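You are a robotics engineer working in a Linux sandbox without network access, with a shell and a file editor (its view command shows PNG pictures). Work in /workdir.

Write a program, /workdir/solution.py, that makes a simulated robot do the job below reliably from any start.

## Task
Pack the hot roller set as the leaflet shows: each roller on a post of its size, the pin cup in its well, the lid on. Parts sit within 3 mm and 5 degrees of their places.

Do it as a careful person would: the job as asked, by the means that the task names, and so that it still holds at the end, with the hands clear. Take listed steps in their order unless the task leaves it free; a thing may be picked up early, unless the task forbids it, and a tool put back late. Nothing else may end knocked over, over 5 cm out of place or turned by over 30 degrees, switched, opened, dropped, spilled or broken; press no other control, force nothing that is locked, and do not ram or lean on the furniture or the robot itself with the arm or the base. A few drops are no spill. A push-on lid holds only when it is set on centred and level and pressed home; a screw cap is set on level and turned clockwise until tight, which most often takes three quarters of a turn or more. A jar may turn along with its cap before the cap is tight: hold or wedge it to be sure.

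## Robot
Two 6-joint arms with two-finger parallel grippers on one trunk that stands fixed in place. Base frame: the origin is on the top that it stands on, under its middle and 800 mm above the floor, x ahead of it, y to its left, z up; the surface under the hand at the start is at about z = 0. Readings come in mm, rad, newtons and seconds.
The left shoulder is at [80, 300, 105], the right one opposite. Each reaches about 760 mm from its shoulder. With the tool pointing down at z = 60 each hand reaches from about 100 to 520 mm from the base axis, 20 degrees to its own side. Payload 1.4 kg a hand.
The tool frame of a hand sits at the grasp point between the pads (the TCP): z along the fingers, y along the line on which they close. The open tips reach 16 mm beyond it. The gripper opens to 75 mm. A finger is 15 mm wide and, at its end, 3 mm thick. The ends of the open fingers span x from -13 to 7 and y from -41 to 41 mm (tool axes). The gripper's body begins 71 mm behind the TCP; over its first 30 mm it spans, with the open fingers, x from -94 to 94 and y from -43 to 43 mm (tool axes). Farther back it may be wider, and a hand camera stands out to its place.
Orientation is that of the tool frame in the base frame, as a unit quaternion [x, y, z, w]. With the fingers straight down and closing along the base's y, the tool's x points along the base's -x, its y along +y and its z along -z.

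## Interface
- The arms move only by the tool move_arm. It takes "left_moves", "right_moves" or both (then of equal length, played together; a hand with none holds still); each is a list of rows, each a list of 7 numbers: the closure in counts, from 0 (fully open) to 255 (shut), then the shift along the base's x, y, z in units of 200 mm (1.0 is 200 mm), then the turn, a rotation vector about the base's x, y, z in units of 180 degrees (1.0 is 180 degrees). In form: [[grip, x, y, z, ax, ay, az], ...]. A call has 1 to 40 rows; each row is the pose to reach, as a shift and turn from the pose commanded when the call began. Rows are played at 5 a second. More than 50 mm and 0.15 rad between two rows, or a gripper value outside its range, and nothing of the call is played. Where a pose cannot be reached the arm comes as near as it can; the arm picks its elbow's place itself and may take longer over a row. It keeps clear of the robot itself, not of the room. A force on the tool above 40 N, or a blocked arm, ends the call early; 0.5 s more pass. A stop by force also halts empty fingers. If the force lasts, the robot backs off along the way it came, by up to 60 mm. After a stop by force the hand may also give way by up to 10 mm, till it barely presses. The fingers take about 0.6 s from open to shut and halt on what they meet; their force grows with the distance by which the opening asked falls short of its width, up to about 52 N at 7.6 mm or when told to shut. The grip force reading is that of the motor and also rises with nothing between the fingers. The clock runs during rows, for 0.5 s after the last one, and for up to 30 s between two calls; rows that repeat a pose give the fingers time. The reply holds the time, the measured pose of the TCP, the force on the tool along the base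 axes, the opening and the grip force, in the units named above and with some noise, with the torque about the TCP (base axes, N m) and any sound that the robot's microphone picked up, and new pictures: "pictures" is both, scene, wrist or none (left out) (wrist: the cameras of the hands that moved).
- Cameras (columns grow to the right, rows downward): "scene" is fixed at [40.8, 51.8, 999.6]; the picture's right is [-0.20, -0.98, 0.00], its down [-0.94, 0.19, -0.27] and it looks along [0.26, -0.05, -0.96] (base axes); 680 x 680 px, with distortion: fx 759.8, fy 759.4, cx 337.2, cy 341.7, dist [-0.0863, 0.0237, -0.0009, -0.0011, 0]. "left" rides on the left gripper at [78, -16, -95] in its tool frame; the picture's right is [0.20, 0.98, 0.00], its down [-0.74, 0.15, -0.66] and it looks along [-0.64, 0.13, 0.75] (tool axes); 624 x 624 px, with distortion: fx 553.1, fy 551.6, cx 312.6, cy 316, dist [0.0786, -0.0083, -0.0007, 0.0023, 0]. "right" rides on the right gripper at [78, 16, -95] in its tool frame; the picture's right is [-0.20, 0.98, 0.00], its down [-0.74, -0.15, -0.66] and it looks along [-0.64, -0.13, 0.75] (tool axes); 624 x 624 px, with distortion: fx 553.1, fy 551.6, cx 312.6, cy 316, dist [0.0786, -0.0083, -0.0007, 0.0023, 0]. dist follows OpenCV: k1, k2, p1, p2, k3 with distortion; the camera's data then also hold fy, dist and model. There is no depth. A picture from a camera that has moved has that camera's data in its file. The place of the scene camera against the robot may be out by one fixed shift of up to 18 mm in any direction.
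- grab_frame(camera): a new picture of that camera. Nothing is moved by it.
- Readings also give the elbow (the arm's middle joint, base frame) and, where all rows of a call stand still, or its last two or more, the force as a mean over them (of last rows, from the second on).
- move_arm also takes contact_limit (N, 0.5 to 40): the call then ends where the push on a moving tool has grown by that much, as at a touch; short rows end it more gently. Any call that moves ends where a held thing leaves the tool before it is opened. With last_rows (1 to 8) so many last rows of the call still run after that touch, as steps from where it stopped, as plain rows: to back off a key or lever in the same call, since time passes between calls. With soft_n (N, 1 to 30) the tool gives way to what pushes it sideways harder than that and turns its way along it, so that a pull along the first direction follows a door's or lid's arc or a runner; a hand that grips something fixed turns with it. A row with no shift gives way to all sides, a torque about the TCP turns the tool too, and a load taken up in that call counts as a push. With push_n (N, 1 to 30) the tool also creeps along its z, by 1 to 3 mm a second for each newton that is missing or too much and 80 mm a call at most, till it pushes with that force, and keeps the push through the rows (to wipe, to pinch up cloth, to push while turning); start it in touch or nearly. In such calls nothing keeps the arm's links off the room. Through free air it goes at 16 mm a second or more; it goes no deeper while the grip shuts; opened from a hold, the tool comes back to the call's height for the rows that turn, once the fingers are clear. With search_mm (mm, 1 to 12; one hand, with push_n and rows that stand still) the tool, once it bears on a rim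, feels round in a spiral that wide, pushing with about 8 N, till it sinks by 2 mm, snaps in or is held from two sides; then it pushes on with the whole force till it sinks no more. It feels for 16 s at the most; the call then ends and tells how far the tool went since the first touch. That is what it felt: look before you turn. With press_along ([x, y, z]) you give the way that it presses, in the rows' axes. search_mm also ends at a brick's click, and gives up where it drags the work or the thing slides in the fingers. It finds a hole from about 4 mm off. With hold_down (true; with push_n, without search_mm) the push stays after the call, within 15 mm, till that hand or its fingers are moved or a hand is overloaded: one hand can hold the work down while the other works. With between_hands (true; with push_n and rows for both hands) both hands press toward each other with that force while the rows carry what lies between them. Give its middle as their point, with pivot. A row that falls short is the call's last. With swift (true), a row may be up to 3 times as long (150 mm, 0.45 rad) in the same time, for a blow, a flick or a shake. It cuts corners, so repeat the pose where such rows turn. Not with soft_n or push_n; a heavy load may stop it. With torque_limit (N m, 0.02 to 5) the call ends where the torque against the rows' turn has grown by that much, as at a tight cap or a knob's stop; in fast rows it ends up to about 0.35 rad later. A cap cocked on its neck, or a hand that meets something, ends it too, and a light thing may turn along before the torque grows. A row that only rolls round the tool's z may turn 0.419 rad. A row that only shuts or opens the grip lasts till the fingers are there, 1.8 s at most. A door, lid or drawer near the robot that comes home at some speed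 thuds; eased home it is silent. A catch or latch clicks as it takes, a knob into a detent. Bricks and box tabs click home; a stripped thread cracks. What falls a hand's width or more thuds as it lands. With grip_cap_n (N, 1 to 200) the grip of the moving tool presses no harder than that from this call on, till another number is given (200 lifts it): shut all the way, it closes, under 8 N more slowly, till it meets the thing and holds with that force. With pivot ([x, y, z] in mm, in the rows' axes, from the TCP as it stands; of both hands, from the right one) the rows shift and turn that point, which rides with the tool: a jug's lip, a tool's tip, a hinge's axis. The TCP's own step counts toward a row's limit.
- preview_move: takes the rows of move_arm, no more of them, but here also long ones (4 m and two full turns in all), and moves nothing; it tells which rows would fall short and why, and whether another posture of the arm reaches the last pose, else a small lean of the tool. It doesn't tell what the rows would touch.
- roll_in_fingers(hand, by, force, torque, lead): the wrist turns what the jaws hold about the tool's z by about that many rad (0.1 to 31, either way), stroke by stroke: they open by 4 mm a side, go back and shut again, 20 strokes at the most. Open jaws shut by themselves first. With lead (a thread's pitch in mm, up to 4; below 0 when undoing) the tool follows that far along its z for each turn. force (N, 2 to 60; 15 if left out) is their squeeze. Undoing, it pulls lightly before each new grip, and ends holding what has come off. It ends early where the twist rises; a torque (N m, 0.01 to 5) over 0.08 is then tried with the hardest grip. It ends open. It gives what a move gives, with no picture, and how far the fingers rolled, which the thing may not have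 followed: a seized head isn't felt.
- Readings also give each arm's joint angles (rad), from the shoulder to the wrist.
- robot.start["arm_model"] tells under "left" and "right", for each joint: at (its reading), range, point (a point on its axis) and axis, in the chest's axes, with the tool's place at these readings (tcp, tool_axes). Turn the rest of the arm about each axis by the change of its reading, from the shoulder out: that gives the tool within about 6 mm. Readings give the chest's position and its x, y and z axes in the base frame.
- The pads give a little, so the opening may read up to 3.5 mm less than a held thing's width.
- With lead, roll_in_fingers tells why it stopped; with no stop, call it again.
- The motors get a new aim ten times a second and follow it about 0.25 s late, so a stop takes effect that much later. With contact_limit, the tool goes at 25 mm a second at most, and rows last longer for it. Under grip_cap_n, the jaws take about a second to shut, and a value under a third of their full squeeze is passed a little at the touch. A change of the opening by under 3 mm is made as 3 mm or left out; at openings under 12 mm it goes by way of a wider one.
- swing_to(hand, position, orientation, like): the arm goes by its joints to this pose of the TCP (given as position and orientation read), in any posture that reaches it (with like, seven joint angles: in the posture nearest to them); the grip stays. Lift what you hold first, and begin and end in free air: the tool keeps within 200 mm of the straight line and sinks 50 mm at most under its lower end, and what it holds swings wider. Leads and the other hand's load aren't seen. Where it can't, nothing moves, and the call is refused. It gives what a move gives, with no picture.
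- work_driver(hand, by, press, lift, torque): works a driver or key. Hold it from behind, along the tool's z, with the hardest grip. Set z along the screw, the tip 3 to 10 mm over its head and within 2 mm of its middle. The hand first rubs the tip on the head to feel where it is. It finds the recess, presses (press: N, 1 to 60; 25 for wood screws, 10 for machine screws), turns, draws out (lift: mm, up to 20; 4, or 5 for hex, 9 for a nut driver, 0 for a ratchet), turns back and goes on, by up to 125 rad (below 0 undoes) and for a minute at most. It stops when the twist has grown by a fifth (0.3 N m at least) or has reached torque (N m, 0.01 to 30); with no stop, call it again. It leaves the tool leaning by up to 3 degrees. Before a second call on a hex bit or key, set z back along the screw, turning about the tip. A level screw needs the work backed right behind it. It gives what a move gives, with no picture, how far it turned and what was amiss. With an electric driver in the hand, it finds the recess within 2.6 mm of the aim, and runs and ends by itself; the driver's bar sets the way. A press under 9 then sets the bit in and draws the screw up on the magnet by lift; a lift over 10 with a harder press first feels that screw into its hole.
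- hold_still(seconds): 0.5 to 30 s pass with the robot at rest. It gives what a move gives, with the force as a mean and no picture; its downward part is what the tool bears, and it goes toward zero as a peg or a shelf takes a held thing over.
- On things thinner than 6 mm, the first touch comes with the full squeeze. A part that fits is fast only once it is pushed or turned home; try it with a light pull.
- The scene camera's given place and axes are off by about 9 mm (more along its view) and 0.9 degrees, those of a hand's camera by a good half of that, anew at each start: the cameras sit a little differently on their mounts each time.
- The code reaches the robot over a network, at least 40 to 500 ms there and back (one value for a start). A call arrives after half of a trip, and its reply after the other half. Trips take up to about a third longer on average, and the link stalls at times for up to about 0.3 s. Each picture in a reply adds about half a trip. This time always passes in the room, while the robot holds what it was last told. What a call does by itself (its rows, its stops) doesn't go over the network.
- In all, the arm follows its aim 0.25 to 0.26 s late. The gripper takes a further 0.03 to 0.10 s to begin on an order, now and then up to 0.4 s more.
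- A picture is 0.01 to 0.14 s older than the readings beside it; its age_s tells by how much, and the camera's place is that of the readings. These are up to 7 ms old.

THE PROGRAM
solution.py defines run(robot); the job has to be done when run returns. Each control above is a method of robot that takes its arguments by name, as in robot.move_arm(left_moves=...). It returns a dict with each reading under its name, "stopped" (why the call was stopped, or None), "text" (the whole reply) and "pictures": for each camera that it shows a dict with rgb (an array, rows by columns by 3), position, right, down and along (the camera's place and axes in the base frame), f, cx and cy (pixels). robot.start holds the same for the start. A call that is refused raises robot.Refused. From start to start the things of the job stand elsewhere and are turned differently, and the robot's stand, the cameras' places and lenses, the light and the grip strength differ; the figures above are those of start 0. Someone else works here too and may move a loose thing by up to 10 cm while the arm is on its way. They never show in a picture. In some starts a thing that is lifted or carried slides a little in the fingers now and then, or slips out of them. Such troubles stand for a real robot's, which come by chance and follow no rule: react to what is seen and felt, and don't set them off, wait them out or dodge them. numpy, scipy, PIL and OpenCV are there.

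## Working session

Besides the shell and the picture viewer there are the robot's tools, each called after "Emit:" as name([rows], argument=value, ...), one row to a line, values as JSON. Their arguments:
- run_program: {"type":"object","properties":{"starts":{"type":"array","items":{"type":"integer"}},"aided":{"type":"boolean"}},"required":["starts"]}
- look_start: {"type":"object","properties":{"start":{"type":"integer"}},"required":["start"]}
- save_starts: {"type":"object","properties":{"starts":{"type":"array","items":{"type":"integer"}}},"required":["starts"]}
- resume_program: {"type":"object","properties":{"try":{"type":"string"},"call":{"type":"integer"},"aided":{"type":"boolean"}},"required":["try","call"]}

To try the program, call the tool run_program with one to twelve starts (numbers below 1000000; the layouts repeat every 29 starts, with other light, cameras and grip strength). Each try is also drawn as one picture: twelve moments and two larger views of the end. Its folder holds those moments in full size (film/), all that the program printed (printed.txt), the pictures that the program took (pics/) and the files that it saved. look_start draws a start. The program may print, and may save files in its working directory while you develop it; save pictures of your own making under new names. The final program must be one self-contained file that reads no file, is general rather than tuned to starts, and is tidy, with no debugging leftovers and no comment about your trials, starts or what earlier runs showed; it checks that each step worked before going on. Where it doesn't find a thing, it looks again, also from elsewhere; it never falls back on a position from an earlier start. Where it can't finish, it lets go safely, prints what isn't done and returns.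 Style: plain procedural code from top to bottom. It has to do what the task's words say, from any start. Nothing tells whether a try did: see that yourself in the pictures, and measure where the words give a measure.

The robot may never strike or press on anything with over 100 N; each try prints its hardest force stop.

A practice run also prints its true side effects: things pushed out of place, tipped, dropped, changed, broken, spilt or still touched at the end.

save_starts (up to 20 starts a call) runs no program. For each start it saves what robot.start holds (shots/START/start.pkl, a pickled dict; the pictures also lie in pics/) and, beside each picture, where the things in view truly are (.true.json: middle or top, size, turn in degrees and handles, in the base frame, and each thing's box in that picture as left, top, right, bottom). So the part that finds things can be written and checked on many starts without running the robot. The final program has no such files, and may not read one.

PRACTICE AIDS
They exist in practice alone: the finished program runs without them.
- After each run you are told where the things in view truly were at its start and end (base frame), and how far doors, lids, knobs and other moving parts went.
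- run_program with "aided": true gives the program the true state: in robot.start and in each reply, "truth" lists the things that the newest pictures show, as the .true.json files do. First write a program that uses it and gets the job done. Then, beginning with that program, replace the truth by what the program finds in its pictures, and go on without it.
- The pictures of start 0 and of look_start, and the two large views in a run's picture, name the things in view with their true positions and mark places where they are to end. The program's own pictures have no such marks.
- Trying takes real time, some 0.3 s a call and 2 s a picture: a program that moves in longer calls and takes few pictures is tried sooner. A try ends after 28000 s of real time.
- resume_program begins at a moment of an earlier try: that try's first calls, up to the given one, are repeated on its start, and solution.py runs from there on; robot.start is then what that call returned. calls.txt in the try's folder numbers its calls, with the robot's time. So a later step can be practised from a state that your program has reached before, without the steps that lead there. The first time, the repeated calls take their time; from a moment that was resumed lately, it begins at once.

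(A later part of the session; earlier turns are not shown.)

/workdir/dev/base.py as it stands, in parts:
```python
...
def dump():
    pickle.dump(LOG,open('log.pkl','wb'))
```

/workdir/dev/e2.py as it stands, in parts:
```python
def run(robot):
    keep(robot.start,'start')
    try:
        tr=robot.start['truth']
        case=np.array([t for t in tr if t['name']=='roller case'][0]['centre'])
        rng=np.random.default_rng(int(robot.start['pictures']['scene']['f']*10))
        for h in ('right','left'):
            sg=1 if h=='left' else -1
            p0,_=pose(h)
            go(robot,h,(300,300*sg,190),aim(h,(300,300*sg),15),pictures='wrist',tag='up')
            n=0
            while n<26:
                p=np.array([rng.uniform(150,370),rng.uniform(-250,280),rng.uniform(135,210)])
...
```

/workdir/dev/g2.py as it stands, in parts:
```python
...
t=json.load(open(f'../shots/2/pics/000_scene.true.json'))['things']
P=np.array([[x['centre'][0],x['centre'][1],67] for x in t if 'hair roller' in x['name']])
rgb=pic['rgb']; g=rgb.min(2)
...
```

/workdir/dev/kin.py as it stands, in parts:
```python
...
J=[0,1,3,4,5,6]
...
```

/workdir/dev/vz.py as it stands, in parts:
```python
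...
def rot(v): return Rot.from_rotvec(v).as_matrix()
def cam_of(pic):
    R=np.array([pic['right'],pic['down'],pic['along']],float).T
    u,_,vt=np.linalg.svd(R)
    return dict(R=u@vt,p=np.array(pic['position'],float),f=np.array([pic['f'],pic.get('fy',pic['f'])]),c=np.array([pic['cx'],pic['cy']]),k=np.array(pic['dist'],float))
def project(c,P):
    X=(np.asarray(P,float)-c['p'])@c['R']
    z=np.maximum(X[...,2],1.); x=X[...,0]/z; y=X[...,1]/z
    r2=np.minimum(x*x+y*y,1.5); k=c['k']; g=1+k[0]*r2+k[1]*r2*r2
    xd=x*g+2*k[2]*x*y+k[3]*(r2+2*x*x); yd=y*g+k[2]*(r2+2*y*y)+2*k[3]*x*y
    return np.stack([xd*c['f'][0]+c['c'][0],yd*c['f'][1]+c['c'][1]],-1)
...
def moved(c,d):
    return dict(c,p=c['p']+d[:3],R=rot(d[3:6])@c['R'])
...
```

View /tmp/a.png

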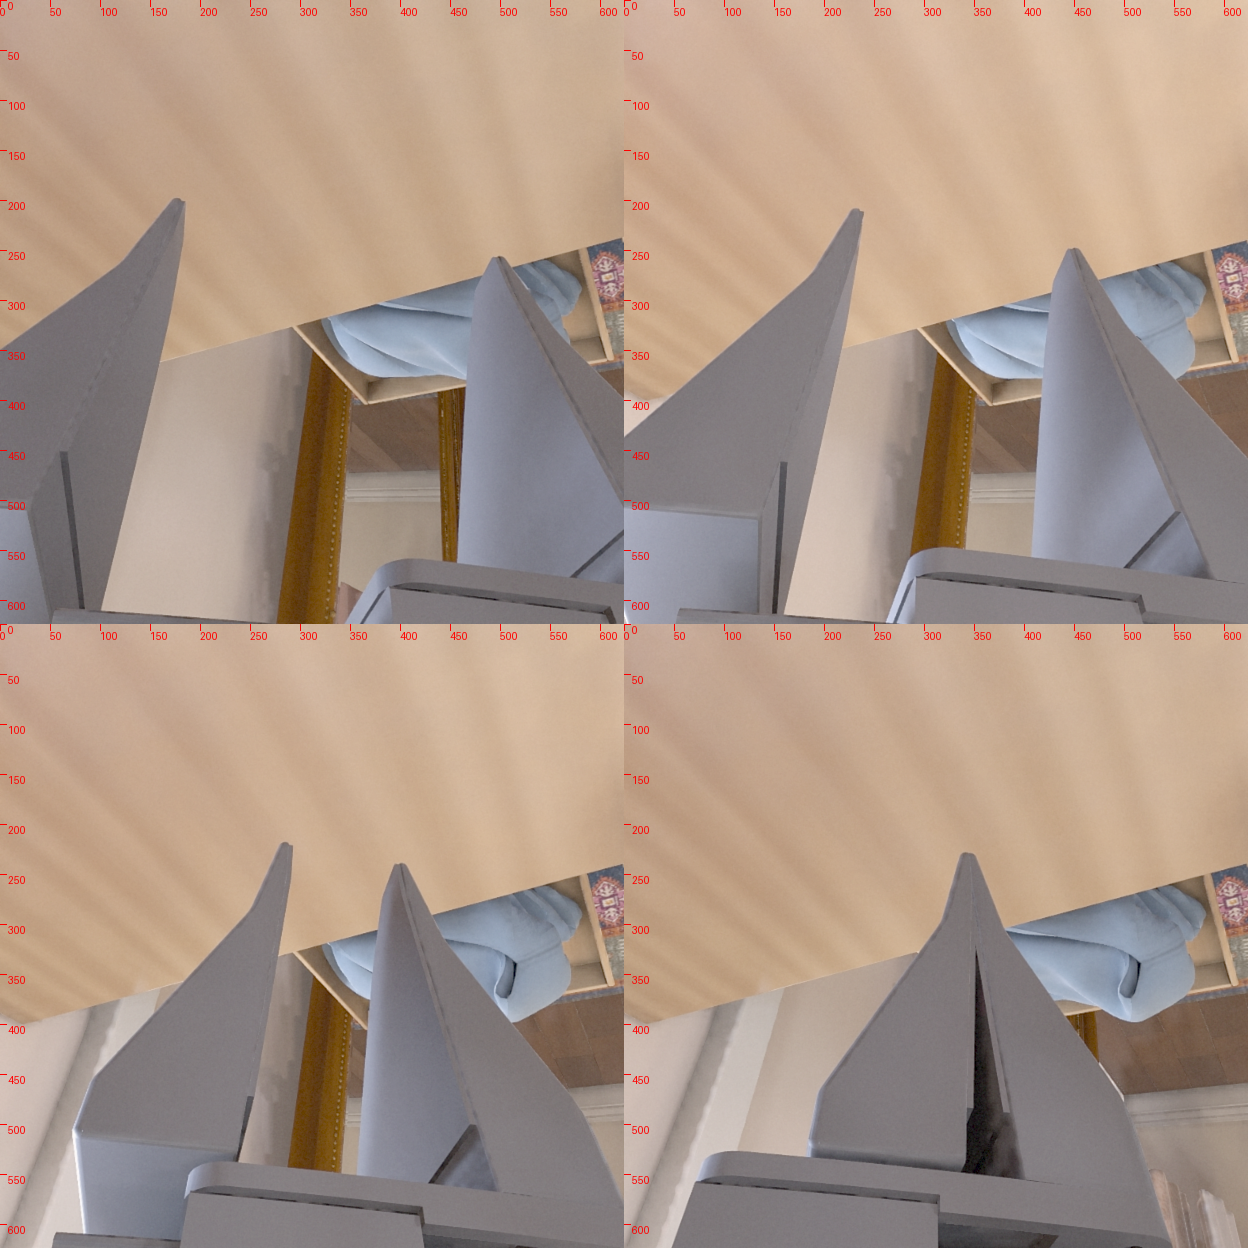

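```bash
cd /workdir/dev; cat > trk.py <<'EOF'
from vz import *
EZ=np.array([0,0,1.])
def unit(v): return v/np.maximum(np.linalg.norm(v,axis=-1,keepdims=True),1e-9)
def seg(a,b,n):
    a=np.array(a,float); b=np.array(b,float); t=(np.arange(n)[:,None]+.5)/n
    return np.c_[a+(b-a)*t,np.tile(unit(b-a),(n,1))]
def ring(x,y,z,r,n):
    a=(np.arange(n)+.5)*2*np.pi/n; c,s=np.cos(a),np.sin(a)
    return np.c_[x+r*c,y+r*s,np.full(n,z),-s,c,0*a]
def flanks(x,y,z0,r0,z1,r1,eye,n):
    v=eye[:2]-(x,y); d=np.linalg.norm(v); re=r0+(r1-r0)*(eye[2]-z0)/(z1-z0)
    b=np.arccos(np.clip(re/max(d,1e-6),-1,1)); a=np.arctan2(v[1],v[0]); out=[]
    for t in (a+b,a-b):
        c,s=np.cos(t),np.sin(t); e=seg((x+r0*c,y+r0*s,z0),(x+r1*c,y+r1*s,z1),n)
        if abs(re)>=d: e[:,:3]=np.nan
        out.append(e)
    return np.vstack(out)
def bevel(a,b,n1,n2,rho,eye,n):
    n1=np.array(n1,float); n2=np.array(n2,float)
    e=seg(a,b,n); e[:,:3]-=rho*(n1+n2); v=eye-e[0,:3]
    u1,u2=v@n1-rho,v@n2-rho
    if u1*u2>=0: e[:,:3]=np.nan; return e
    e[:,:3]+=rho*unit(abs(u2)*n1+abs(u1)*n2); return e
def rect(x,y,hx,hy,z,nx,ny,cut=0):
    return np.vstack([seg((x+s*hx,y-hy+cut,z),(x+s*hx,y+hy-cut,z),ny) for s in(1,-1)]+[seg((x-hx+cut,y+s*hy,z),(x+hx-cut,y+s*hy,z),nx) for s in(1,-1)])
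def brim(x,y,hx,hy,z,up,rho,eye,nx,ny,cut):
    return np.vstack([bevel((x+s*hx,y-hy+cut,z),(x+s*hx,y+hy-cut,z),(s,0,0),(0,0,up),rho,eye,ny) for s in(1,-1)]+[bevel((x-hx+cut,y+s*hy,z),(x+hx-cut,y+s*hy,z),(0,s,0),(0,0,up),rho,eye,nx) for s in(1,-1)])
def corners(x,y,hx,hy,z0,z1,rho,eye,n):
    return np.vstack([bevel((x+a*hx,y+b*hy,z0),(x+a*hx,y+b*hy,z1),(a,0,0),(0,b,0),rho,eye,n) for a in(1,-1) for b in(1,-1)])
G=dict(bx=85,by=125,bh=40,br=7,px=78,py=118,pxj=78,pyj=118,ph=46,pr=1.2,
 x0=45,x1=-3,x2=-45,y0=85,y1=30,y2=-25,r0=9,r1=7,r2=4.5,t0=7,t1=5,t2=2.5,top=94,taper=87,
 wy=-85,wx=0,wox=38.5,woy=21.5,wix=35.5,wiy=18.5,wh=56,
 R0=18,R1=14.5,R2=11,B0=17,B1=13.5,B2=10,D0=10,D1=8,D2=6,rh=62,f1=59,f0=3,fr=0.0,
 mx=150,my=395,gx=135,gy=380,lx=0,ly=0,sp=50,
 cx=34,cy=17,ch=40,cix=32,ciy=15,
 hx=30,hy=8,hh=106,hr=2,lh=88,Lx=122.5,Ly=82.5,Lr=1)
def m_case(g,eye):
    E=[('body',brim(0,0,g['bx'],g['by'],g['bh'],1,g['br'],eye,16,24,9)),('foot',brim(0,0,g['bx'],g['by'],0,-1,g['br'],eye,16,24,9)),
       ('bcorner',corners(0,0,g['bx'],g['by'],8,32,g['br'],eye,4)),
       ('plate',brim(0,0,g['px'],g['py'],g['ph'],1,g['pr'],eye,26,40,3)),('joint',rect(0,0,g['pxj'],g['pyj'],g['bh'],26,40,3)),
       ('wello',rect(g['wx'],g['wy'],g['wox'],g['woy'],g['wh'],14,8,1)),('welli',rect(g['wx'],g['wy'],g['wix'],g['wiy'],g['wh'],14,8,1))]
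    S=[('box',(0,0,g['bh']/2),(g['bx']-2.5,g['by']-2.5,g['bh']/2-2.5)),('box',(0,0,g['ph']/2),(g['px']-.6,g['py']-.6,g['ph']/2-.6)),('box',(g['wx'],g['wy'],40),(g['wox']-.4,g['woy']-.4,g['wh']-40.4))]
    for i in range(3):
        for j in range(3):
            x,y,r,t=g[f'x{i}'],g[f'y{j}'],g[f'r{i}'],g[f't{i}']
            E+=[('ptop',ring(x,y,g['top'],t,12)),('pside',flanks(x,y,g['ph']+2,r,g['taper']-1,r,eye,8)),('ptaper',flanks(x,y,g['taper'],r,g['top'],t,eye,2)),('pfoot',ring(x,y,g['ph'],r,10))]
            S+=[('cyl',(x,y,g['ph']-5,g['taper']),r-.3),('cyl',(x,y,g['ph'],g['top']-.3),t)]
    return E,S
def m_roller(g,eye,i):
    R,B,D=g[f'R{i}'],g[f'B{i}'],g[f'D{i}']
    E=[('disc',ring(0,0,g['rh'],D,16)),('rtop',ring(0,0,g['rh'],R-g['fr'],24)),('rtop2',ring(0,0,g['f1'],R,24)),('rside',flanks(0,0,5,B,56,B,eye,10)),('rfoot2',ring(0,0,g['f0'],B,20)),('rfoot',ring(0,0,0.3,R,20))]
    S=[('cyl',(0,0,0,g['rh']-1),B-.3),('cyl',(0,0,g['f1']+.1,g['rh']-.2),R-g['fr']-.3),('cyl',(0,0,0.4,g['f0']-.3),R-.3)]
    return E,S
def m_mat(g,eye):
    E=[('mat',rect(0,0,g['mx'],g['my'],0,30,70,3))]
    for k in range(6): E.append(('~x',seg((g['lx']+g['gx']-k*g['sp'],-378,0),(g['lx']+g['gx']-k*g['sp'],378,0),70)))
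    for k in range(16): E.append(('~y',seg((-133,g['ly']+g['gy']-k*g['sp'],0),(133,g['ly']+g['gy']-k*g['sp'],0),25)))
    return E,[]
def m_cup(g,eye):
    return [('cupo',rect(0,0,g['cx'],g['cy'],g['ch'],14,8,1)),('cupi',rect(0,0,g['cix'],g['ciy'],g['ch'],14,8,1)),('cupf',rect(0,0,g['cx'],g['cy'],0,14,8,1)),('cupc',corners(0,0,g['cx'],g['cy'],2,38,0,eye,8))],[('box',(0,0,g['ch']/2),(g['cx']-.3,g['cy']-.3,g['ch']/2-.3))]
def hidden(P,eye,solid):
    d=P-eye
    with np.errstate(all='ignore'):
        if solid[0]=='box':
            c,h=np.array(solid[1]),np.array(solid[2]); a,b=(c-h-eye)/d,(c+h-eye)/d
            lo,hi=np.minimum(a,b).max(1),np.maximum(a,b).min(1)
        else:
            x,y,z0,z1=solid[1]; o=eye[:2]-(x,y); A=(d[:,:2]**2).sum(1); B=d[:,:2]@o; s=np.sqrt(B*B-A*(o@o-solid[2]**2))
            a,b=(z0-eye[2])/d[:,2],(z1-eye[2])/d[:,2]
            lo,hi=np.maximum((-B-s)/A,np.minimum(a,b)),np.minimum((-B+s)/A,np.maximum(a,b))
        return (lo<hi)&(lo<1)&(hi>0)
def scene(g,things,eye,vis=True):
    Es=[];names=[];solids=[]
    for kind,p,R in things:
        e=R.T@(eye-p)
        E,S={'case':m_case,'mat':m_mat,'cup':m_cup}[kind](g,e) if isinstance(kind,str) else m_roller(g,e,kind)
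        for n,a in E:
            Es.append(np.c_[a[:,:3]@R.T+p,a[:,3:]@R.T]); names+=[n]*len(a)
        solids.append((p,R,e,S))
    E=np.vstack(Es)
    if not vis: return E
    ok=np.isfinite(E).all(1)
    for p,R,e,S in solids:
        Pl=(E[:,:3]-p)@R
        for s in S: ok&=~hidden(Pl,e,s)
    return E,np.array(names),ok
def feat(rgb):
    return cv2.GaussianBlur(np.sqrt(rgb.astype(np.float32)/255+0.02),(0,0),0.8)
def profiles(img,uv,nrm,L,ridge):
    s=np.arange(-L-3,L+4,dtype=np.float32); tan=nrm[:,::-1]*(1,-1); acc=0
    for t in(-1.5,0,1.5):
        q=(uv[:,None]+s[None,:,None]*nrm[:,None]+t*tan[:,None]).astype(np.float32)
        acc=acc+cv2.remap(img,q[...,0],q[...,1],cv2.INTER_LINEAR,borderMode=cv2.BORDER_REPLICATE)/3
    m=np.linalg.norm(acc[:,4:-2]-acc[:,2:-4],axis=2)/2
    g=acc.sum(2)/1.73; r=(g[:,3:-3]-np.maximum(g[:,:-6],g[:,6:])*.5-(g[:,:-6]+g[:,6:])*.25)/2
    return np.where(ridge[:,None],np.maximum(r,0),m)
def peaks(m,K=4):
    a,b,c=m[:,:-2],m[:,1:-1],m[:,2:]
    st=np.where((b>a)&(b>=c),b,0); off=np.arange(b.shape[1])-(b.shape[1]-1)/2+np.clip(.5*(a-c)/np.minimum(a-2*b+c,-1e-9),-.5,.5)
    k=np.argsort(-st,1)[:,:K]
    return np.take_along_axis(off,k,1),np.take_along_axis(st,k,1)
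def in_view(c,E,mask):
    uv=project(c,np.nan_to_num(E[:,:3])); z=(E[:,:3]-c['p'])@c['R'][:,2]
    t=project(c,np.nan_to_num(E[:,:3]+E[:,3:]*.1))-uv; nrm=unit(t[:,::-1]*(1,-1))
    H,W=mask.shape; ok=(z>20)&(uv[:,0]>3)&(uv[:,0]<W-4)&(uv[:,1]>3)&(uv[:,1]<H-4)
    ij=np.clip(uv,0,W-1).astype(int); ok&=mask[ij[:,1],ij[:,0]]
    return uv,nrm,ok
def track(c,img,mask,g,things,spans=(12,8,5,3),M0=0.008):
    for L in spans:
        E,names,ok=scene(g,things,c['p']); uv,nrm,o2=in_view(c,E,mask); ok&=o2
        E,uv,nrm,nm=E[ok],uv[ok],nrm[ok],names[ok]
        off,st=peaks(profiles(img,uv,nrm,L,np.char.startswith(nm,'~'))); sc=st**2/(st**2+M0**2)
        h=np.array([.1,.1,.1,1e-3,1e-3,1e-3]); J=np.stack([((project(moved(c,np.eye(6)[k]*h[k]),E[:,:3])-uv)*nrm).sum(1)/h[k] for k in range(6)],1)
        x=np.zeros(6); Pi=np.diag(1/np.array([10,10,10,.05,.05,.05])**2)
        for sg in np.geomspace(L/2,max(.6,L/6),8):
            r=off-(J@x)[:,None]; w=sc*np.exp(-.5*(r/sg)**2); w/=w.sum(1,keepdims=True)+.15
            W=w.sum(1)/sg**2; H=J.T@(J*W[:,None])+Pi; x=np.linalg.solve(H,J.T@((w*off).sum(1)/sg**2))
        c=moved(c,x)
    return c,dict(ok=ok,uv=uv,nrm=nrm,w=w.sum(1),off=(w*off).sum(1)/(w.sum(1)+1e-9),res=(w*r).sum(1)/(w.sum(1)+1e-9),names=nm,cov=np.linalg.inv(H))
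def oriented(img):
    gx=cv2.Sobel(img,cv2.CV_32F,1,0,scale=1/8); gy=cv2.Sobel(img,cv2.CV_32F,0,1,scale=1/8)
    xx,xy,yy=[cv2.GaussianBlur(v.sum(2),(0,0),1.2) for v in(gx*gx,gx*gy,gy*gy)]
    an=np.sqrt((xx-yy)**2+4*xy*xy); s=1/(an+0.012**2)
    return np.dstack([(xx-yy)*s,2*xy*s])
def coarse(c,img,mask,g,things,sd,rng,cov=None):
    O=oriented(img)*mask[...,None]; H,W=mask.shape
    E,names,ok=scene(g,things,c['p']); uv=project(c,np.nan_to_num(E[:,:3])); ok&=(np.abs(uv-W/2)<W/2+60).all(1)&((E[:,:3]-c['p'])@c['R'][:,2]>20)&~np.char.startswith(names,'~')
    E=E[ok]; E=E[rng.permutation(len(E))[:500]]; uv,nrm,_=in_view(c,E,mask); d2=np.c_[nrm[:,0]**2-nrm[:,1]**2,2*nrm[:,0]*nrm[:,1]].astype(np.float32)
    h=np.array([.1,.1,.1,1e-3,1e-3,1e-3]); J=np.stack([(project(moved(c,np.eye(6)[k]*h[k]),E[:,:3])-uv)/h[k] for k in range(6)],0).reshape(6,-1).astype(np.float32)
    X=rng.multivariate_normal(np.zeros(6),cov,4000); Ci=np.linalg.inv(cov)
    for sg,keep,sh in((8,60,.3),(6,40,.2),(4,30,.12),(3,20,.08),(2,10,.04),(1.5,1,0)):
        B=cv2.GaussianBlur(O,(0,0),sg); q=(X.astype(np.float32)@J).reshape(len(X),-1,2)+uv.astype(np.float32)
        v=cv2.remap(B,q,None,cv2.INTER_NEAREST); s=(v*d2).sum((1,2))
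        X=X[np.argsort(-s)[:keep]]
        if keep>1: X=np.vstack([X,np.repeat(X,1500//keep,0)+sh*rng.multivariate_normal(np.zeros(6),cov,1500//keep*keep)])
    return moved(c,X[0])
def things_of(truth):
    T=[]
    for t in truth:
        if 'size' not in t: continue
        p=np.array(t['centre'],float); n=t['name']
        if n=='roller case': p[2]=5; T.append(('case',p,np.eye(3))); T.append(('mat',p.copy(),np.eye(3)))
        if 'hair roller' in n and t['tilt']==0: p[2]=t['foot_top_z'][0]; T.append(('lms'.index(n[0]),p,np.eye(3)))
        if n=='pin cup' and t['tilt']==0: p[2]=t['foot_top_z'][0]; T.append(('cup',p,rot([0,0,np.radians(t['yaw']+90)])))
    return T
def draw(rgb,c,g,things,mask,k=2):
    E,names,ok=scene(g,things,c['p']); uv,nrm,o2=in_view(c,E,mask); ok&=o2
    im=cv2.resize(rgb,None,fx=k,fy=k,interpolation=cv2.INTER_CUBIC)
    for u,n in zip(uv[ok],nrm[ok]):
        t=n[::-1]*(1,-1)*2; a=((u+.5)*k-.5+t)*16; b=((u+.5)*k-.5-t)*16
        cv2.line(im,tuple(a.astype(int)),tuple(b.astype(int)),(0,255,0),1,cv2.LINE_AA,4)
    return im
EOF
cat > g4.py <<'EOF'
from trk import *
from PIL import Image
import sys,time
rng=np.random.default_rng(0); out=[]; ims=[]
for run in ('004_start26','004_start36','004_start38'):
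    L=pickle.load(open(f'../runs/{run}/log.pkl','rb')); T=things_of(L[0]['truth'])
    for h in('right','left'):
        V=[d for d in L if d['tag']=='view' and h in d['pictures']]
        st=np.std([cv2.cvtColor(d['pictures'][h]['rgb'],cv2.COLOR_RGB2GRAY) for d in V],0)
        mx=np.percentile([cv2.cvtColor(d['pictures'][h]['rgb'],cv2.COLOR_RGB2GRAY) for d in V],50,0)
        mask=cv2.dilate(cv2.morphologyEx((mx<75).astype(np.uint8),cv2.MORPH_OPEN,np.ones((5,5))),np.ones((15,15)))==0
        for i,d in enumerate(V):
            pic=d['pictures'][h]; c0=cam_of(pic); img=feat(pic['rgb'])
            p=np.array(d[h+'_position']); A=np.eye(6); v=c0['p']-p; A[:3,3:]=np.array([[0,v[2],-v[1]],[-v[2],0,v[0]],[v[1],-v[0],0]])
            cov=A@np.diag(np.array([6,6,6,.04,.04,.04])**2)@A.T
            c=coarse(c0,img,mask,G,T,None,rng,cov); c,info=track(c,img,mask,G,T)
            Rt=Rot.from_quat(d[h+'_orientation']).as_matrix(); w=Rot.from_matrix(c['R']@c0['R'].T); tcp=c['p']+w.apply(p-c0['p'])
            out.append(dict(run=run,h=h,i=i,d={k:v for k,v in d.items() if k not in('pictures','truth')},rgb=pic['rgb'],c0=c0,c=c,mask=mask,T=T,q=info['w'].mean(),model=L[0]['arm_model'][h]))
            if i<5: print(run,h,i,(tcp-p).round(1),np.degrees(Rt.T@w.as_rotvec()).round(1),round(info['w'].mean(),2),len(info['w']))
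            if i==0: ims.append(draw(pic['rgb'],c,G,T,mask,1))
pickle.dump(out,open('views.pkl','wb'))
Image.fromarray(np.vstack([np.hstack(ims[:3]),np.hstack(ims[3:])])).save('/tmp/a.png')
EOF
time python3 g4.py
```

```text
004_start26 right 0 [ 12.2   7.9 -14.5] [ 3.4  3.2 -3.2] 0.26 1162
004_start26 right 1 [  4.4 -16.   -4.3] [ 2.7  7.5 -0.4] 0.34 372
004_start26 right 2 [  7.1  -5.7 -16.7] [ 6.2  6.1 -1.2] 0.31 1542
004_start26 right 3 [ 11.3  -7.9 -23.9] [ 2.6  5.8 -0.5] 0.3 1224
004_start26 right 4 [  0.9 -20.  -12.3] [ 2.2  5.7 -0.4] 0.29 1194
004_start26 left 0 [ 0.3 -2.7  1.5] [0.4 2.9 0.5] 0.53 853
004_start26 left 1 [ 0.5 -6.2  3.2] [0.6 2.7 0.8] 0.55 703
004_start26 left 2 [4.3 3.  1.9] [0.3 3.2 0.9] 0.5 421
004_start26 left 3 [ 2.   4.2 -1.5] [-0.3  3.3  0.8] 0.47 598
004_start26 left 4 [1.3 1.5 1.6] [0.5 3.1 0.9] 0.5 412
004_start36 right 0 [ -1.8 -11.9  -6. ] [0.4 1.4 3.2] 0.53 653
004_start36 right 1 [  1.2 -14.   -4.2] [-1.1  2.1  3.6] 0.54 893
004_start36 right 2 [-4.9 -5.8 -0.1] [0.4 1.2 3.4] 0.35 443
004_start36 right 3 [ -1.  -12.4  -4.5] [0.4 2.1 3.4] 0.54 789
004_start36 right 4 [-2.3 -9.8 -6.3] [-0.9  0.7  3.5] 0.57 1225
004_start36 left 0 [ 1.3  6.1 -6.1] [-1.1  2.8  0.7] 0.54 962
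004_start36 left 1 [ 9.  10.3 -7.9] [-3.5  2.9  1.7] 0.5 1026
004_start36 left 2 [ 3.1  5.3 -1.2] [-2.2  3.   1. ] 0.52 716
004_start36 left 3 [ 8.4 10.3 -7.8] [-3.6  2.7  1.4] 0.48 834
004_start36 left 4 [ 5.5  9.1 -6.3] [-1.1  4.6  0.9] 0.4 1274
004_start38 right 0 [-3.8 -5.3  5.8] [0.3 0.7 0.7] 0.56 1091
004_start38 right 1 [-4.2 -4.8  6.5] [0.3 0.9 0.4] 0.53 1190
004_start38 right 2 [-3.1 -6.   5.4] [0.3 1.  0.6] 0.57 1144
004_start38 right 3 [-4.5 -4.6  6.3] [0.3 0.8 0.5] 0.52 818
004_start38 right 4 [-1.7 -4.2  6.4] [0.3 0.7 0.7] 0.49 1319
004_start38 left 0 [ 3.7  2.8 -7.4] [0.8 2.1 1.8] 0.46 1090
004_start38 left 1 [ 2.5 -0.4 -4.7] [0.3 2.2 2.7] 0.5 932
004_start38 left 2 [ 5.5  5.9 -5.2] [-0.1  2.8  2.6] 0.39 821
004_start38 left 3 [ 4.7  2.7 -5.4] [0.1 2.6 3.1] 0.49 448
004_start38 left 4 [ 5.4  3.1 -7.6] [-0.3  2.3  3.2] 0.51 559
real	0m28.389s
user	0m50.424s
sys	0m1.305s
```

View /tmp/a.png

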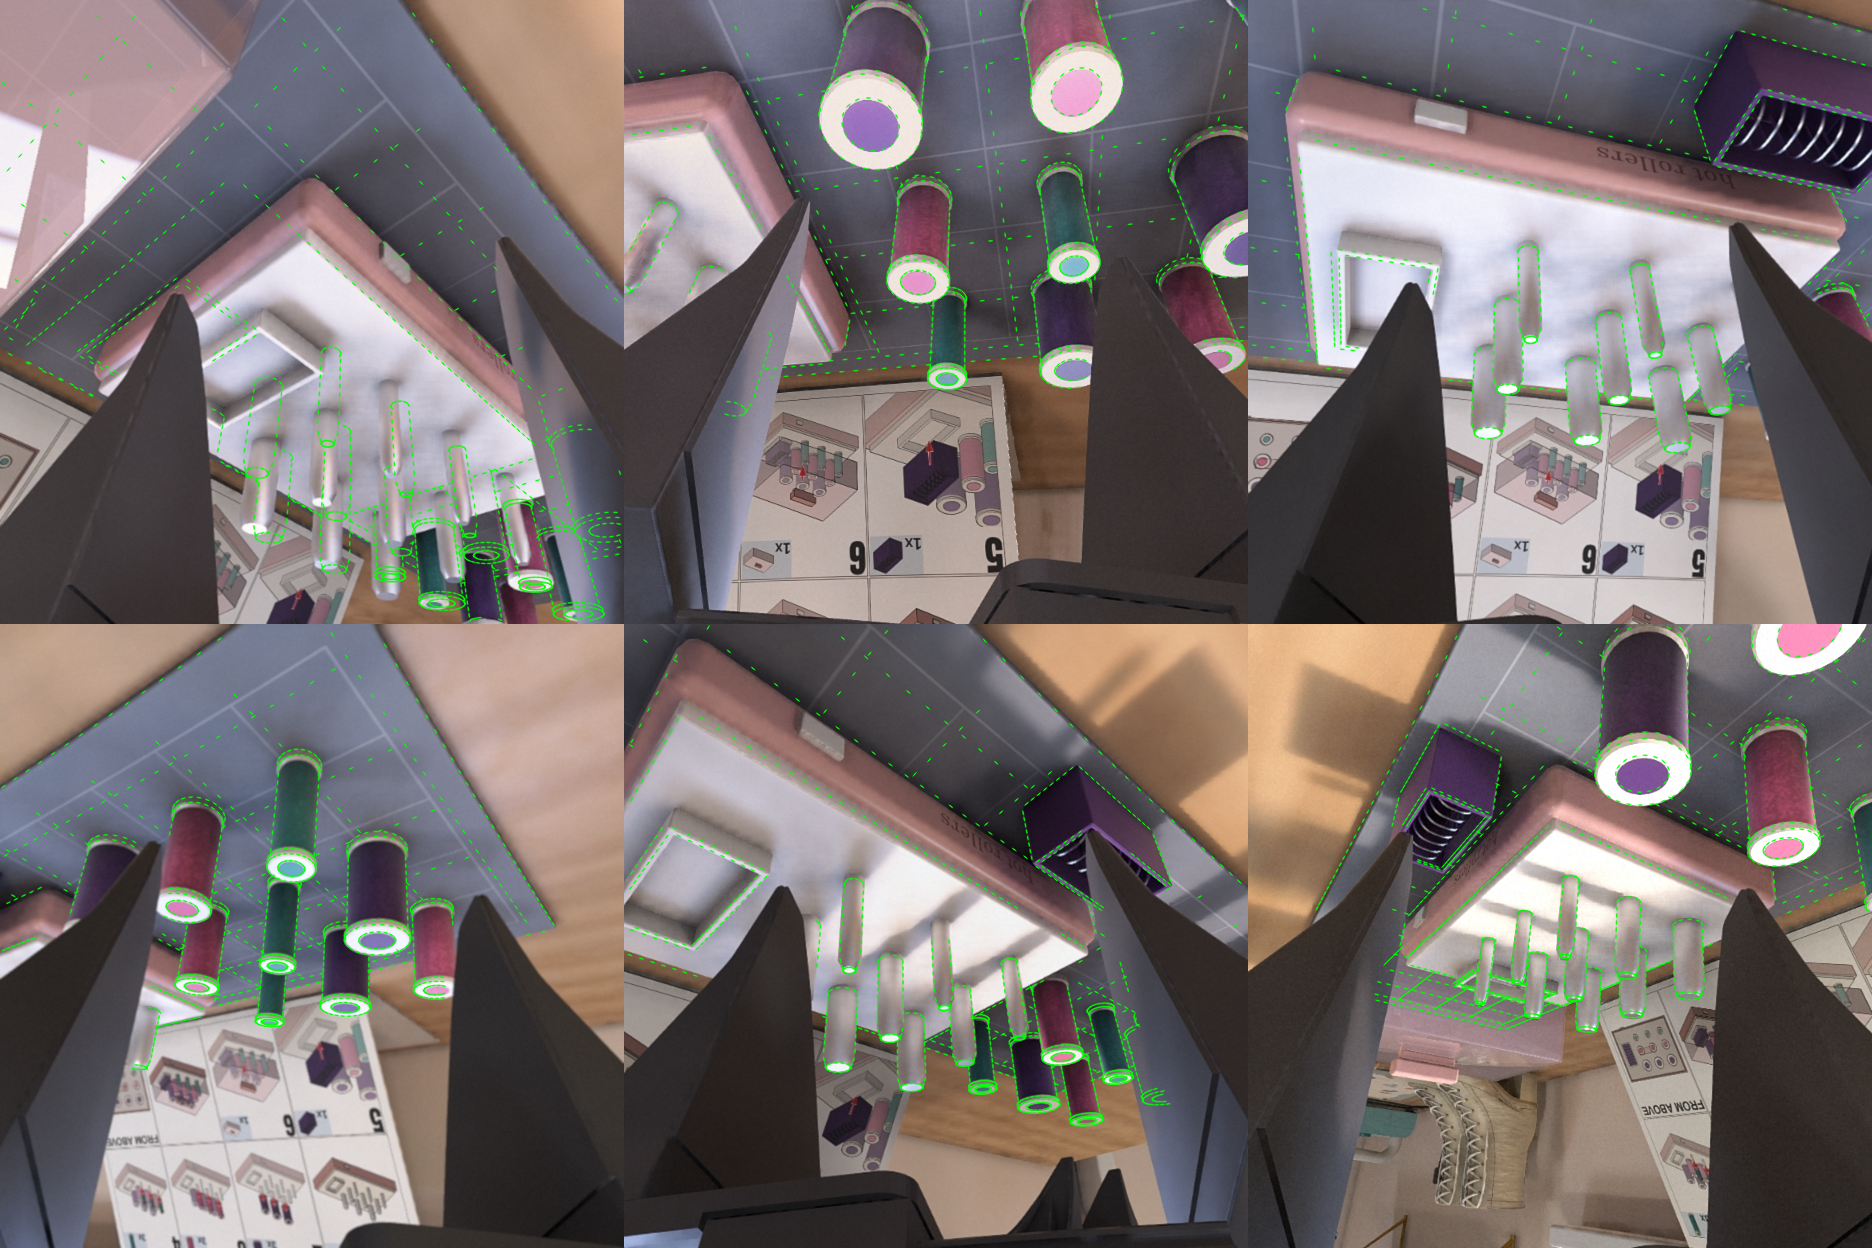

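```bash
cd /workdir/dev; cat > g5.py <<'EOF'
from trk import *
from PIL import Image, ImageDraw
V=pickle.load(open('views.pkl','rb'))
acc=[]
for v in V:
    if v['q']<0.5: continue
    cp=[t[1] for t in v['T'] if t[0]=='case'][0]
    rgb=v['rgb'].astype(np.float32); rgb[~v['mask']]=np.nan
    g=cv2.cvtColor(rgb,cv2.COLOR_RGB2GRAY); g=np.pad(g[1:-1,1:-1],1,constant_values=np.nan)
    X,Y=np.meshgrid(np.arange(160,-160,-.5)+cp[0],np.arange(410,-410,-.5)+cp[1],indexing='ij'); P=np.stack([X,Y,0*X+5],-1)
    uv=project(v['c'],P).astype(np.float32); t=cv2.remap(g,uv[...,0],uv[...,1],cv2.INTER_LINEAR,borderValue=np.nan)
    t[((P-v['c']['p'])@v['c']['R'][:,2])<30]=np.nan
    acc.append((t-cv2.blur(t,(11,11)))/(cv2.blur(t,(11,11))+10))
m=np.nan_to_num(np.nanmedian(np.array(acc,np.float32),0))
from scipy.signal import find_peaks
px=np.clip(m,-.05,.1).mean(1); py=np.clip(m,-.05,.1).mean(0)
print('x',160-find_peaks(px,height=.012,distance=10)[0]*.5); print('y',410-find_peaks(py,height=.01,distance=10)[0]*.5)
Image.fromarray(np.clip(128+m*800,0,255).astype(np.uint8)).save('/tmp/a.png')
EOF
python3 g5.py 2>&1 | grep -v -i warn
```

```text
  m=np.nan_to_num(np.nanmedian(np.array(acc,np.float32),0))
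x [-25.]
y [225.5 175.  164. ]
```

View /tmp/a.png

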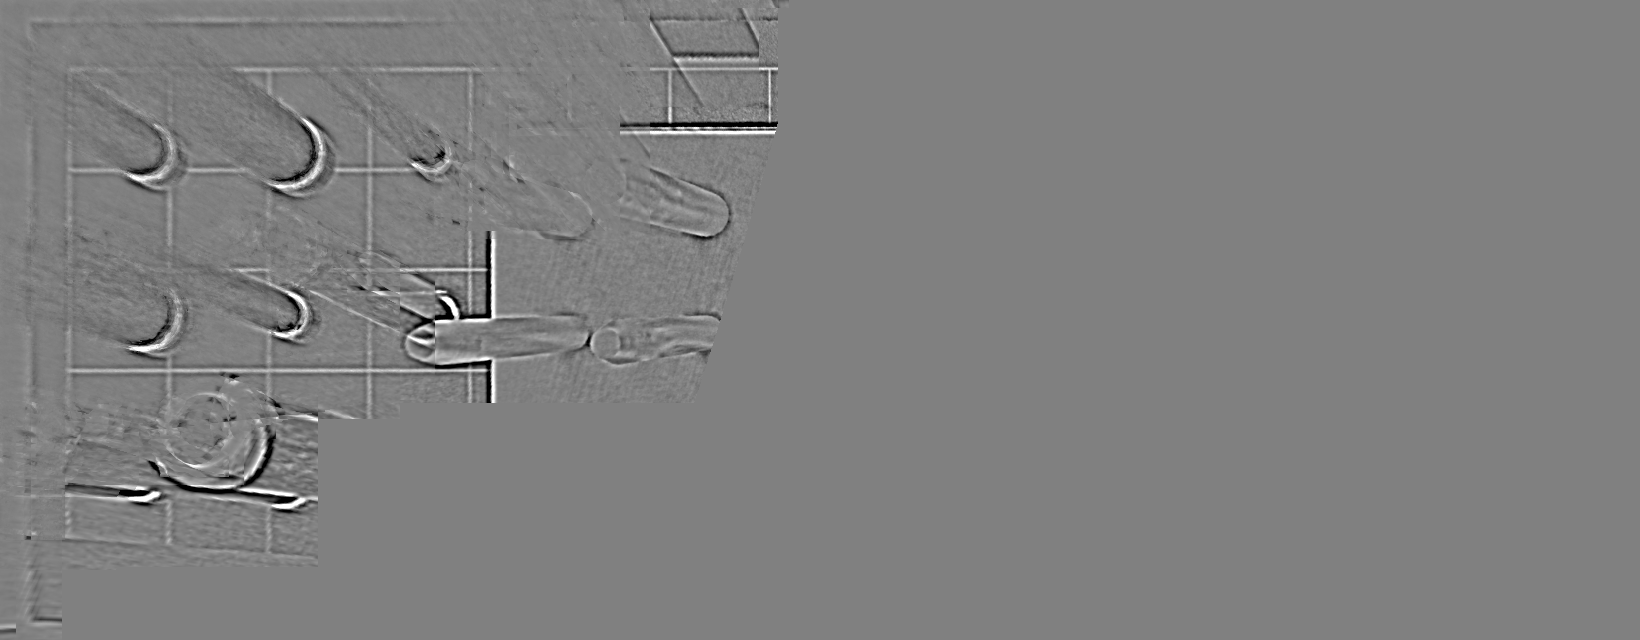

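```bash
cd /workdir/dev; sed -i "s/gx=135,gy=380/gx=125,gy=375/; s/-378,0)/-375,0)/; s/,378,0)/,375,0)/; s/(-133,g/(-125,g/; s/(133,g/(125,g/" trk.py
cat > g6.py <<'EOF'
from trk import *
import sys
V=pickle.load(open('views.pkl','rb'))
g=dict(G)
free=[k for k in g if k not in('hx','hy','hh','hr','lh','Lx','Ly','Lr','gx','gy','sp','rh','cx','cy','ch','cix','ciy')]
V=[v for v in V if v['q']>0.42][::2]
print(len(V))
for v in V: v['img']=feat(v['rgb']); v['T']=[t for t in v['T'] if t[0]!='cup']
for it,spans in enumerate([(8,6),(6,5),(5,4),(4,3),(4,3)]):
    A=np.eye(len(free))*1.0; b=np.zeros(len(free)); stats={}
    for v in V:
        c,info=track(v['c'],v['img'],v['mask'],g,v['T'],spans); v['c']=c; ok=info['ok']
        E=scene(g,v['T'],c['p'],False)[ok]; uv=project(c,E[:,:3]); n=info['nrm']
        h=np.array([.1,.1,.1,1e-3,1e-3,1e-3]); Jc=np.stack([((project(moved(c,np.eye(6)[k]*h[k]),E[:,:3])-uv)*n).sum(1)/h[k] for k in range(6)],1)
        Jg=np.stack([((project(c,scene(dict(g,**{k:g[k]+.02}),v['T'],c['p'],False)[ok][:,:3])-uv)*n).sum(1)/.02 for k in free],1)
        good=np.isfinite(Jg).all(1)&np.isfinite(Jc).all(1)
        w=info['w'][good]; r=info['res'][good]; Jc=Jc[good]; Jg=Jg[good]
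        Hcc=Jc.T@(Jc*w[:,None])+1e-6*np.eye(6); Hcg=Jc.T@(Jg*w[:,None]); K=np.linalg.solve(Hcc,Hcg)
        A+=Jg.T@(Jg*w[:,None])-Hcg.T@K; b+=Jg.T@(w*r)-K.T@(Jc.T@(w*r))
        for nm in set(info['names']):
            s=info['names']==nm; stats.setdefault(nm,[]).append(np.c_[info['w'][s],info['res'][s]])
    d=np.linalg.solve(A,b)
    for k,x in zip(free,d): g[k]+=x*1.3
    print(it,np.abs(d).max().round(2),flush=True)
print({k:round(float(g[k]),2) for k in free})
for nm,s in stats.items():
    s=np.vstack(s); print(nm,len(s),s[:,0].mean().round(2),np.sqrt((s[:,0]*s[:,1]**2).sum()/s[:,0].sum()).round(2),end=' | ')
pickle.dump(g,open('g.pkl','wb'))
EOF
OMP_NUM_THREADS=1 timeout 570 python3 g6.py
```

```text
61
0 4.04
1 4.08
2 0.27
3 0.23
4 0.21
{'bx': 84.74, 'by': 124.66, 'bh': 40.23, 'br': 7.21, 'px': 78.67, 'py': 119.0, 'pxj': 79.49, 'pyj': 117.82, 'ph': 47.72, 'pr': 11.75, 'x0': 44.1, 'x1': -3.93, 'x2': -45.87, 'y0': 85.04, 'y1': 30.02, 'y2': -24.99, 'r0': 8.97, 'r1': 6.94, 'r2': 4.93, 't0': 6.49, 't1': 4.48, 't2': 2.48, 'top': 94.26, 'taper': 89.21, 'wy': -84.43, 'wx': 0.32, 'wox': 37.7, 'woy': 22.33, 'wix': 34.82, 'wiy': 19.28, 'wh': 55.79, 'R0': 17.88, 'R1': 14.39, 'R2': 10.91, 'B0': 16.85, 'B1': 13.63, 'B2': 9.8, 'D0': 9.68, 'D1': 7.84, 'D2': 5.83, 'f1': 58.14, 'f0': 2.72, 'fr': -0.12, 'mx': 149.29, 'my': 394.36, 'lx': 0.17, 'ly': 0.02}
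pfoot 1936 0.59 0.59 | rtop2 3278 0.79 0.3 | ptop 3863 0.77 0.35 | rtop 6057 0.67 0.63 | rfoot2 2455 0.6 0.61 | foot 1088 0.3 0.76 | ptaper 1298 0.71 0.46 | joint 1131 0.4 0.71 | ~x 3501 0.69 0.31 | ~y 3472 0.63 0.36 | disc 4043 0.75 0.57 | rside 4864 0.65 0.66 | rfoot 2429 0.6 0.45 | pside 5354 0.73 0.41 | bcorner 198 0.77 0.5 | mat 1874 0.78 0.34 | wello 914 0.63 0.45 | welli 926 0.79 0.32 | body 110 0.4 0.52 | 
```

```bash
cd /workdir/dev; cat > g7.py <<'EOF'
from trk import *
from PIL import Image
V=pickle.load(open('views.pkl','rb')); g=pickle.load(open('g.pkl','rb'))
g.update(pr=1.2,px=78.5,py=118.5,pxj=78.5,pyj=118.5,ph=46)
def crop(v,P,half=50,k=5):
    c,info=track(v['c'],feat(v['rgb']),v['mask'],g,v['T'],(4,3))
    u=project(c,P).astype(int); u=np.clip(u,half,624-half)
    a=cv2.resize(v['rgb'],None,fx=k,fy=k,interpolation=cv2.INTER_CUBIC); b=draw(v['rgb'],c,g,v['T'],v['mask'],k)
    s=np.s_[(u[1]-half)*k:(u[1]+half)*k,(u[0]-half)*k:(u[0]+half)*k]
    return b[s]
def best(fn,skip=0):
    L=[]
    for v in V:
        if v['q']<.48: continue
        P=fn(v); u=project(v['c'],P)
        if (u>50).all() and (u<570).all() and v['mask'][int(u[1]),int(u[0])] and (P-v['c']['p'])@v['c']['R'][:,2]>0: L.append((np.linalg.norm(P-v['c']['p']),id(v),v,P))
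    L.sort(key=lambda t:t[0]); return crop(L[skip][2],L[skip][3])
cp=lambda v:[t[1] for t in v['T'] if t[0]=='case'][0]
ims=[best(lambda v:cp(v)+(-78,-118,43)),best(lambda v:cp(v)+(-78,118,43)),best(lambda v:cp(v)+(78,118,43)),best(lambda v:cp(v)+(-35,-68,53)),
     best(lambda v:cp(v)+(-90,260,60)),best(lambda v:cp(v)+(-90,260,2)),best(lambda v:cp(v)+(-85,-125,4)),best(lambda v:cp(v)+(-135,100,40))]
Image.fromarray(np.vstack([np.hstack(ims[:4]),np.hstack(ims[4:])])).save('/tmp/a.png')
EOF
python3 g7.py && echo ok
```

```text
ok
```

View /tmp/a.png

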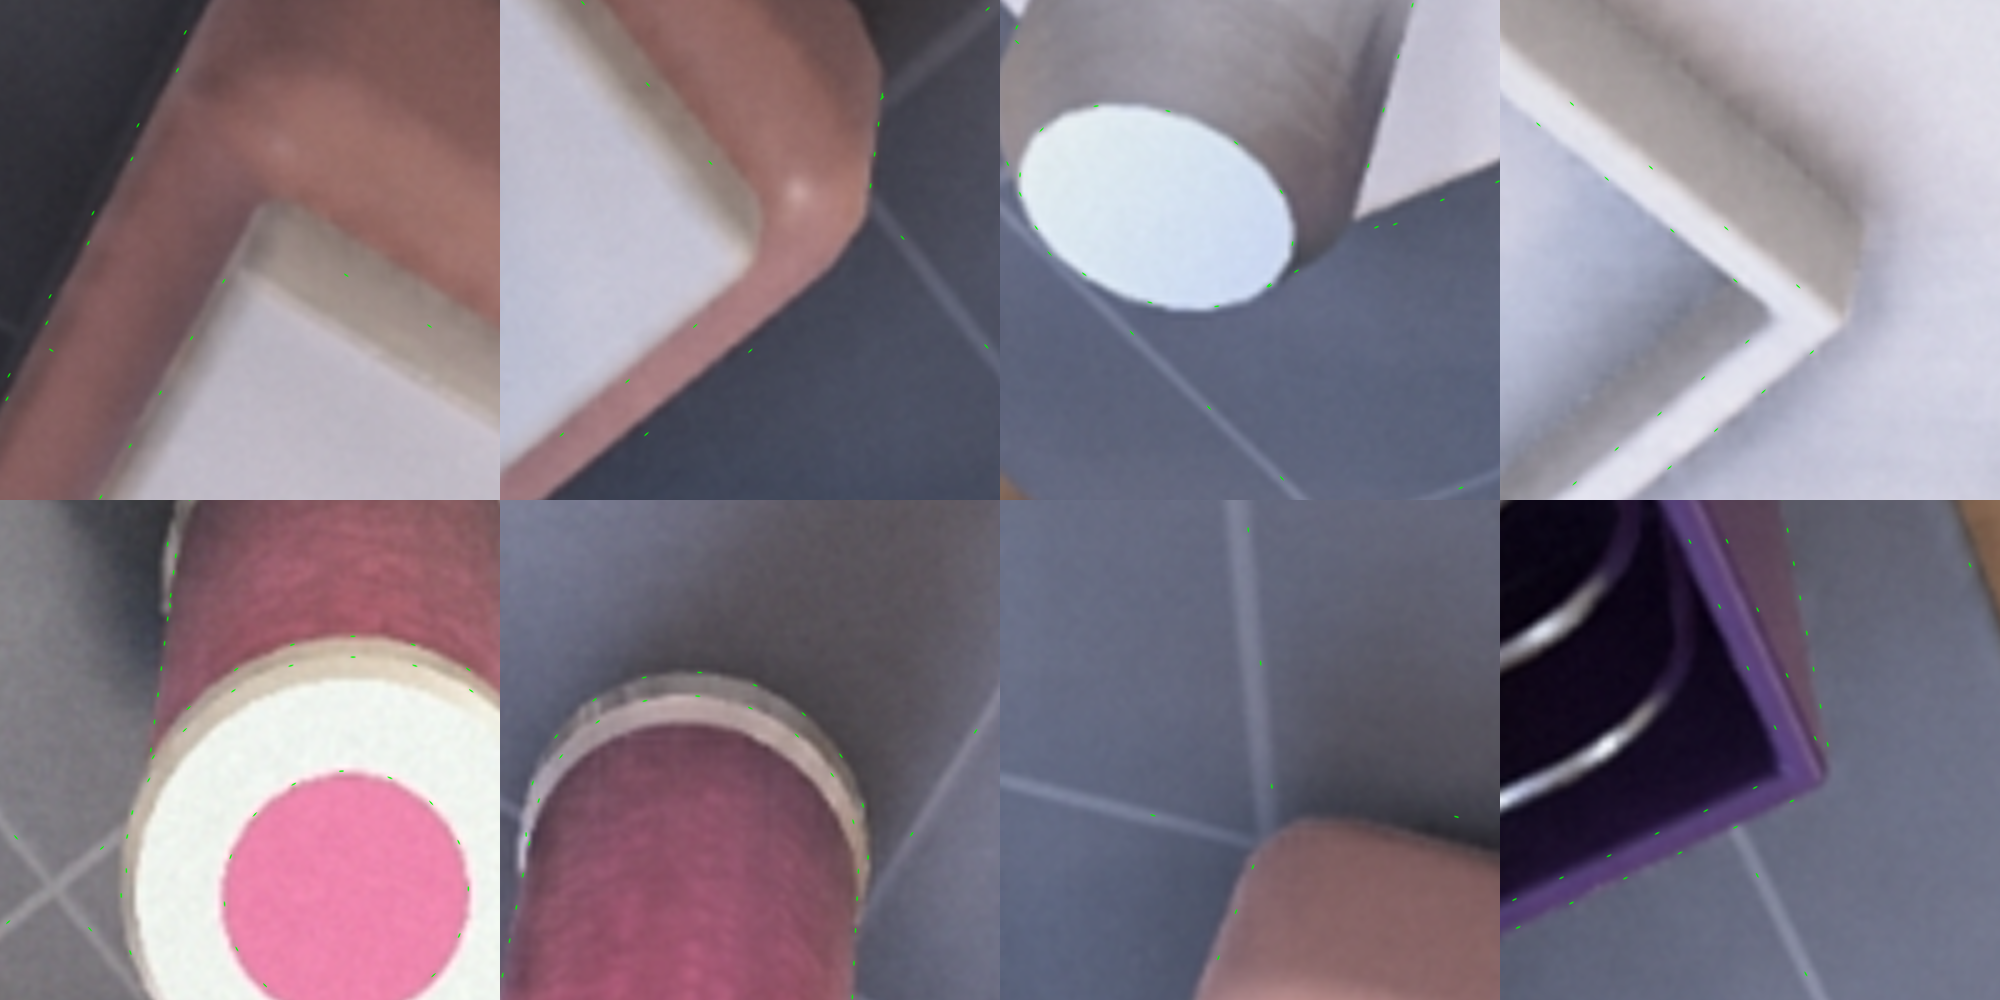

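```bash
cd /workdir/dev; python3 - <<'EOF'
import re
s=open('trk.py').read()
s=s.replace("('rtop',ring(0,0,g['rh'],R-g['fr'],24))","('rtop',ring(0,0,g['rh'],R-g['fr'],24)),('rtop3',ring(0,0,g['f2'],R,24)),('rfoot3',ring(0,0,g['f3'],R,20))")
s=s.replace("('pfoot',ring(x,y,g['ph'],r,10))","('pfoot',ring(x,y,g['pf'],r,10))")
s=s.replace("R-g['fr']-.3),","R-g['fr']-.3),('cyl',(0,0,g['f1']+.1,g['f2']-.1),R-.15),")
s=s.replace("('rfoot',ring(0,0,0.3,R,20))","('rfoot',ring(0,0,g['f4'],R,20))")
s=s.replace("g['bh'],26,40,3)),\n","g['jh'],26,40,3)),\n").replace("brim(0,0,g['bx'],g['by'],0,-1,","brim(0,0,g['bx'],g['by'],g['b0'],-1,")
s=s.replace("g['pxj'],g['pyj']","g['px'],g['py']")
s=s.replace("def m_case","G.update(x0=44,x1=-4,x2=-46,r2=5,t0=6.5,t1=4.5,taper=89,wy=-84.5,wox=38,woy=22,wix=35,wiy=19,fr=1,f1=58,f2=61,f3=3,f0=3.5,f4=0.2,pf=46,ph=46,jh=38,bh=38,b0=1,px=79,py=119,pr=1,D0=9.7,D1=7.8,D2=5.8,ciy=15,cix=32)\ndef m_case")
open('trk.py','w').write(s)
s=open('g6.py').read()
s=s.replace("'rh','cx'","'rh','pr','pxj','pyj','cx'").replace("[(8,6),(6,5),(5,4),(4,3),(4,3)]","[(8,6),(6,5),(5,4),(4,3),(4,3),(3,3)]")
open('g6.py','w').write(s)
EOF
OMP_NUM_THREADS=1 timeout 570 python3 g6.py
```

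```text
61
0 1.37
1 0.91
2 0.52
3 0.64
4 0.76
5 0.14
{'bx': 85.06, 'by': 124.98, 'bh': 36.16, 'br': 8.47, 'px': 78.27, 'py': 118.26, 'ph': 46.84, 'x0': 43.99, 'x1': -4.05, 'x2': -46.01, 'y0': 84.95, 'y1': 29.94, 'y2': -25.06, 'r0': 8.97, 'r1': 6.94, 'r2': 4.93, 't0': 6.5, 't1': 4.48, 't2': 2.47, 'top': 94.01, 'taper': 88.99, 'wy': -84.54, 'wx': 0.15, 'wox': 37.71, 'woy': 22.37, 'wix': 34.82, 'wiy': 19.27, 'wh': 55.62, 'R0': 18.07, 'R1': 14.58, 'R2': 11.09, 'B0': 16.92, 'B1': 13.65, 'B2': 9.75, 'D0': 9.78, 'D1': 7.91, 'D2': 5.91, 'f1': 57.91, 'f0': 2.41, 'fr': 0.72, 'mx': 149.24, 'my': 394.18, 'lx': -0.02, 'ly': -0.0, 'f2': 60.99, 'f3': 3.81, 'f4': 0.22, 'pf': 47.5, 'jh': 35.31, 'b0': 2.81}
rfoot3 2839 0.76 0.37 | mat 1923 0.76 0.34 | pside 5353 0.73 0.4 | ~x 3547 0.69 0.24 | ptop 3864 0.77 0.35 | rfoot2 2468 0.6 0.63 | rside 4840 0.64 0.66 | rtop 6054 0.57 0.54 | plate 1603 0.21 0.75 | pfoot 1935 0.59 0.59 | ~y 3477 0.64 0.32 | rfoot 2451 0.6 0.46 | rtop2 3250 0.78 0.29 | rtop3 4939 0.73 0.36 | welli 923 0.79 0.31 | bcorner 194 0.79 0.44 | ptaper 1297 0.71 0.46 | disc 4044 0.83 0.27 | joint 1912 0.67 0.42 | wello 912 0.63 0.47 | foot 1082 0.81 0.25 | body 109 0.85 0.28 | 
```

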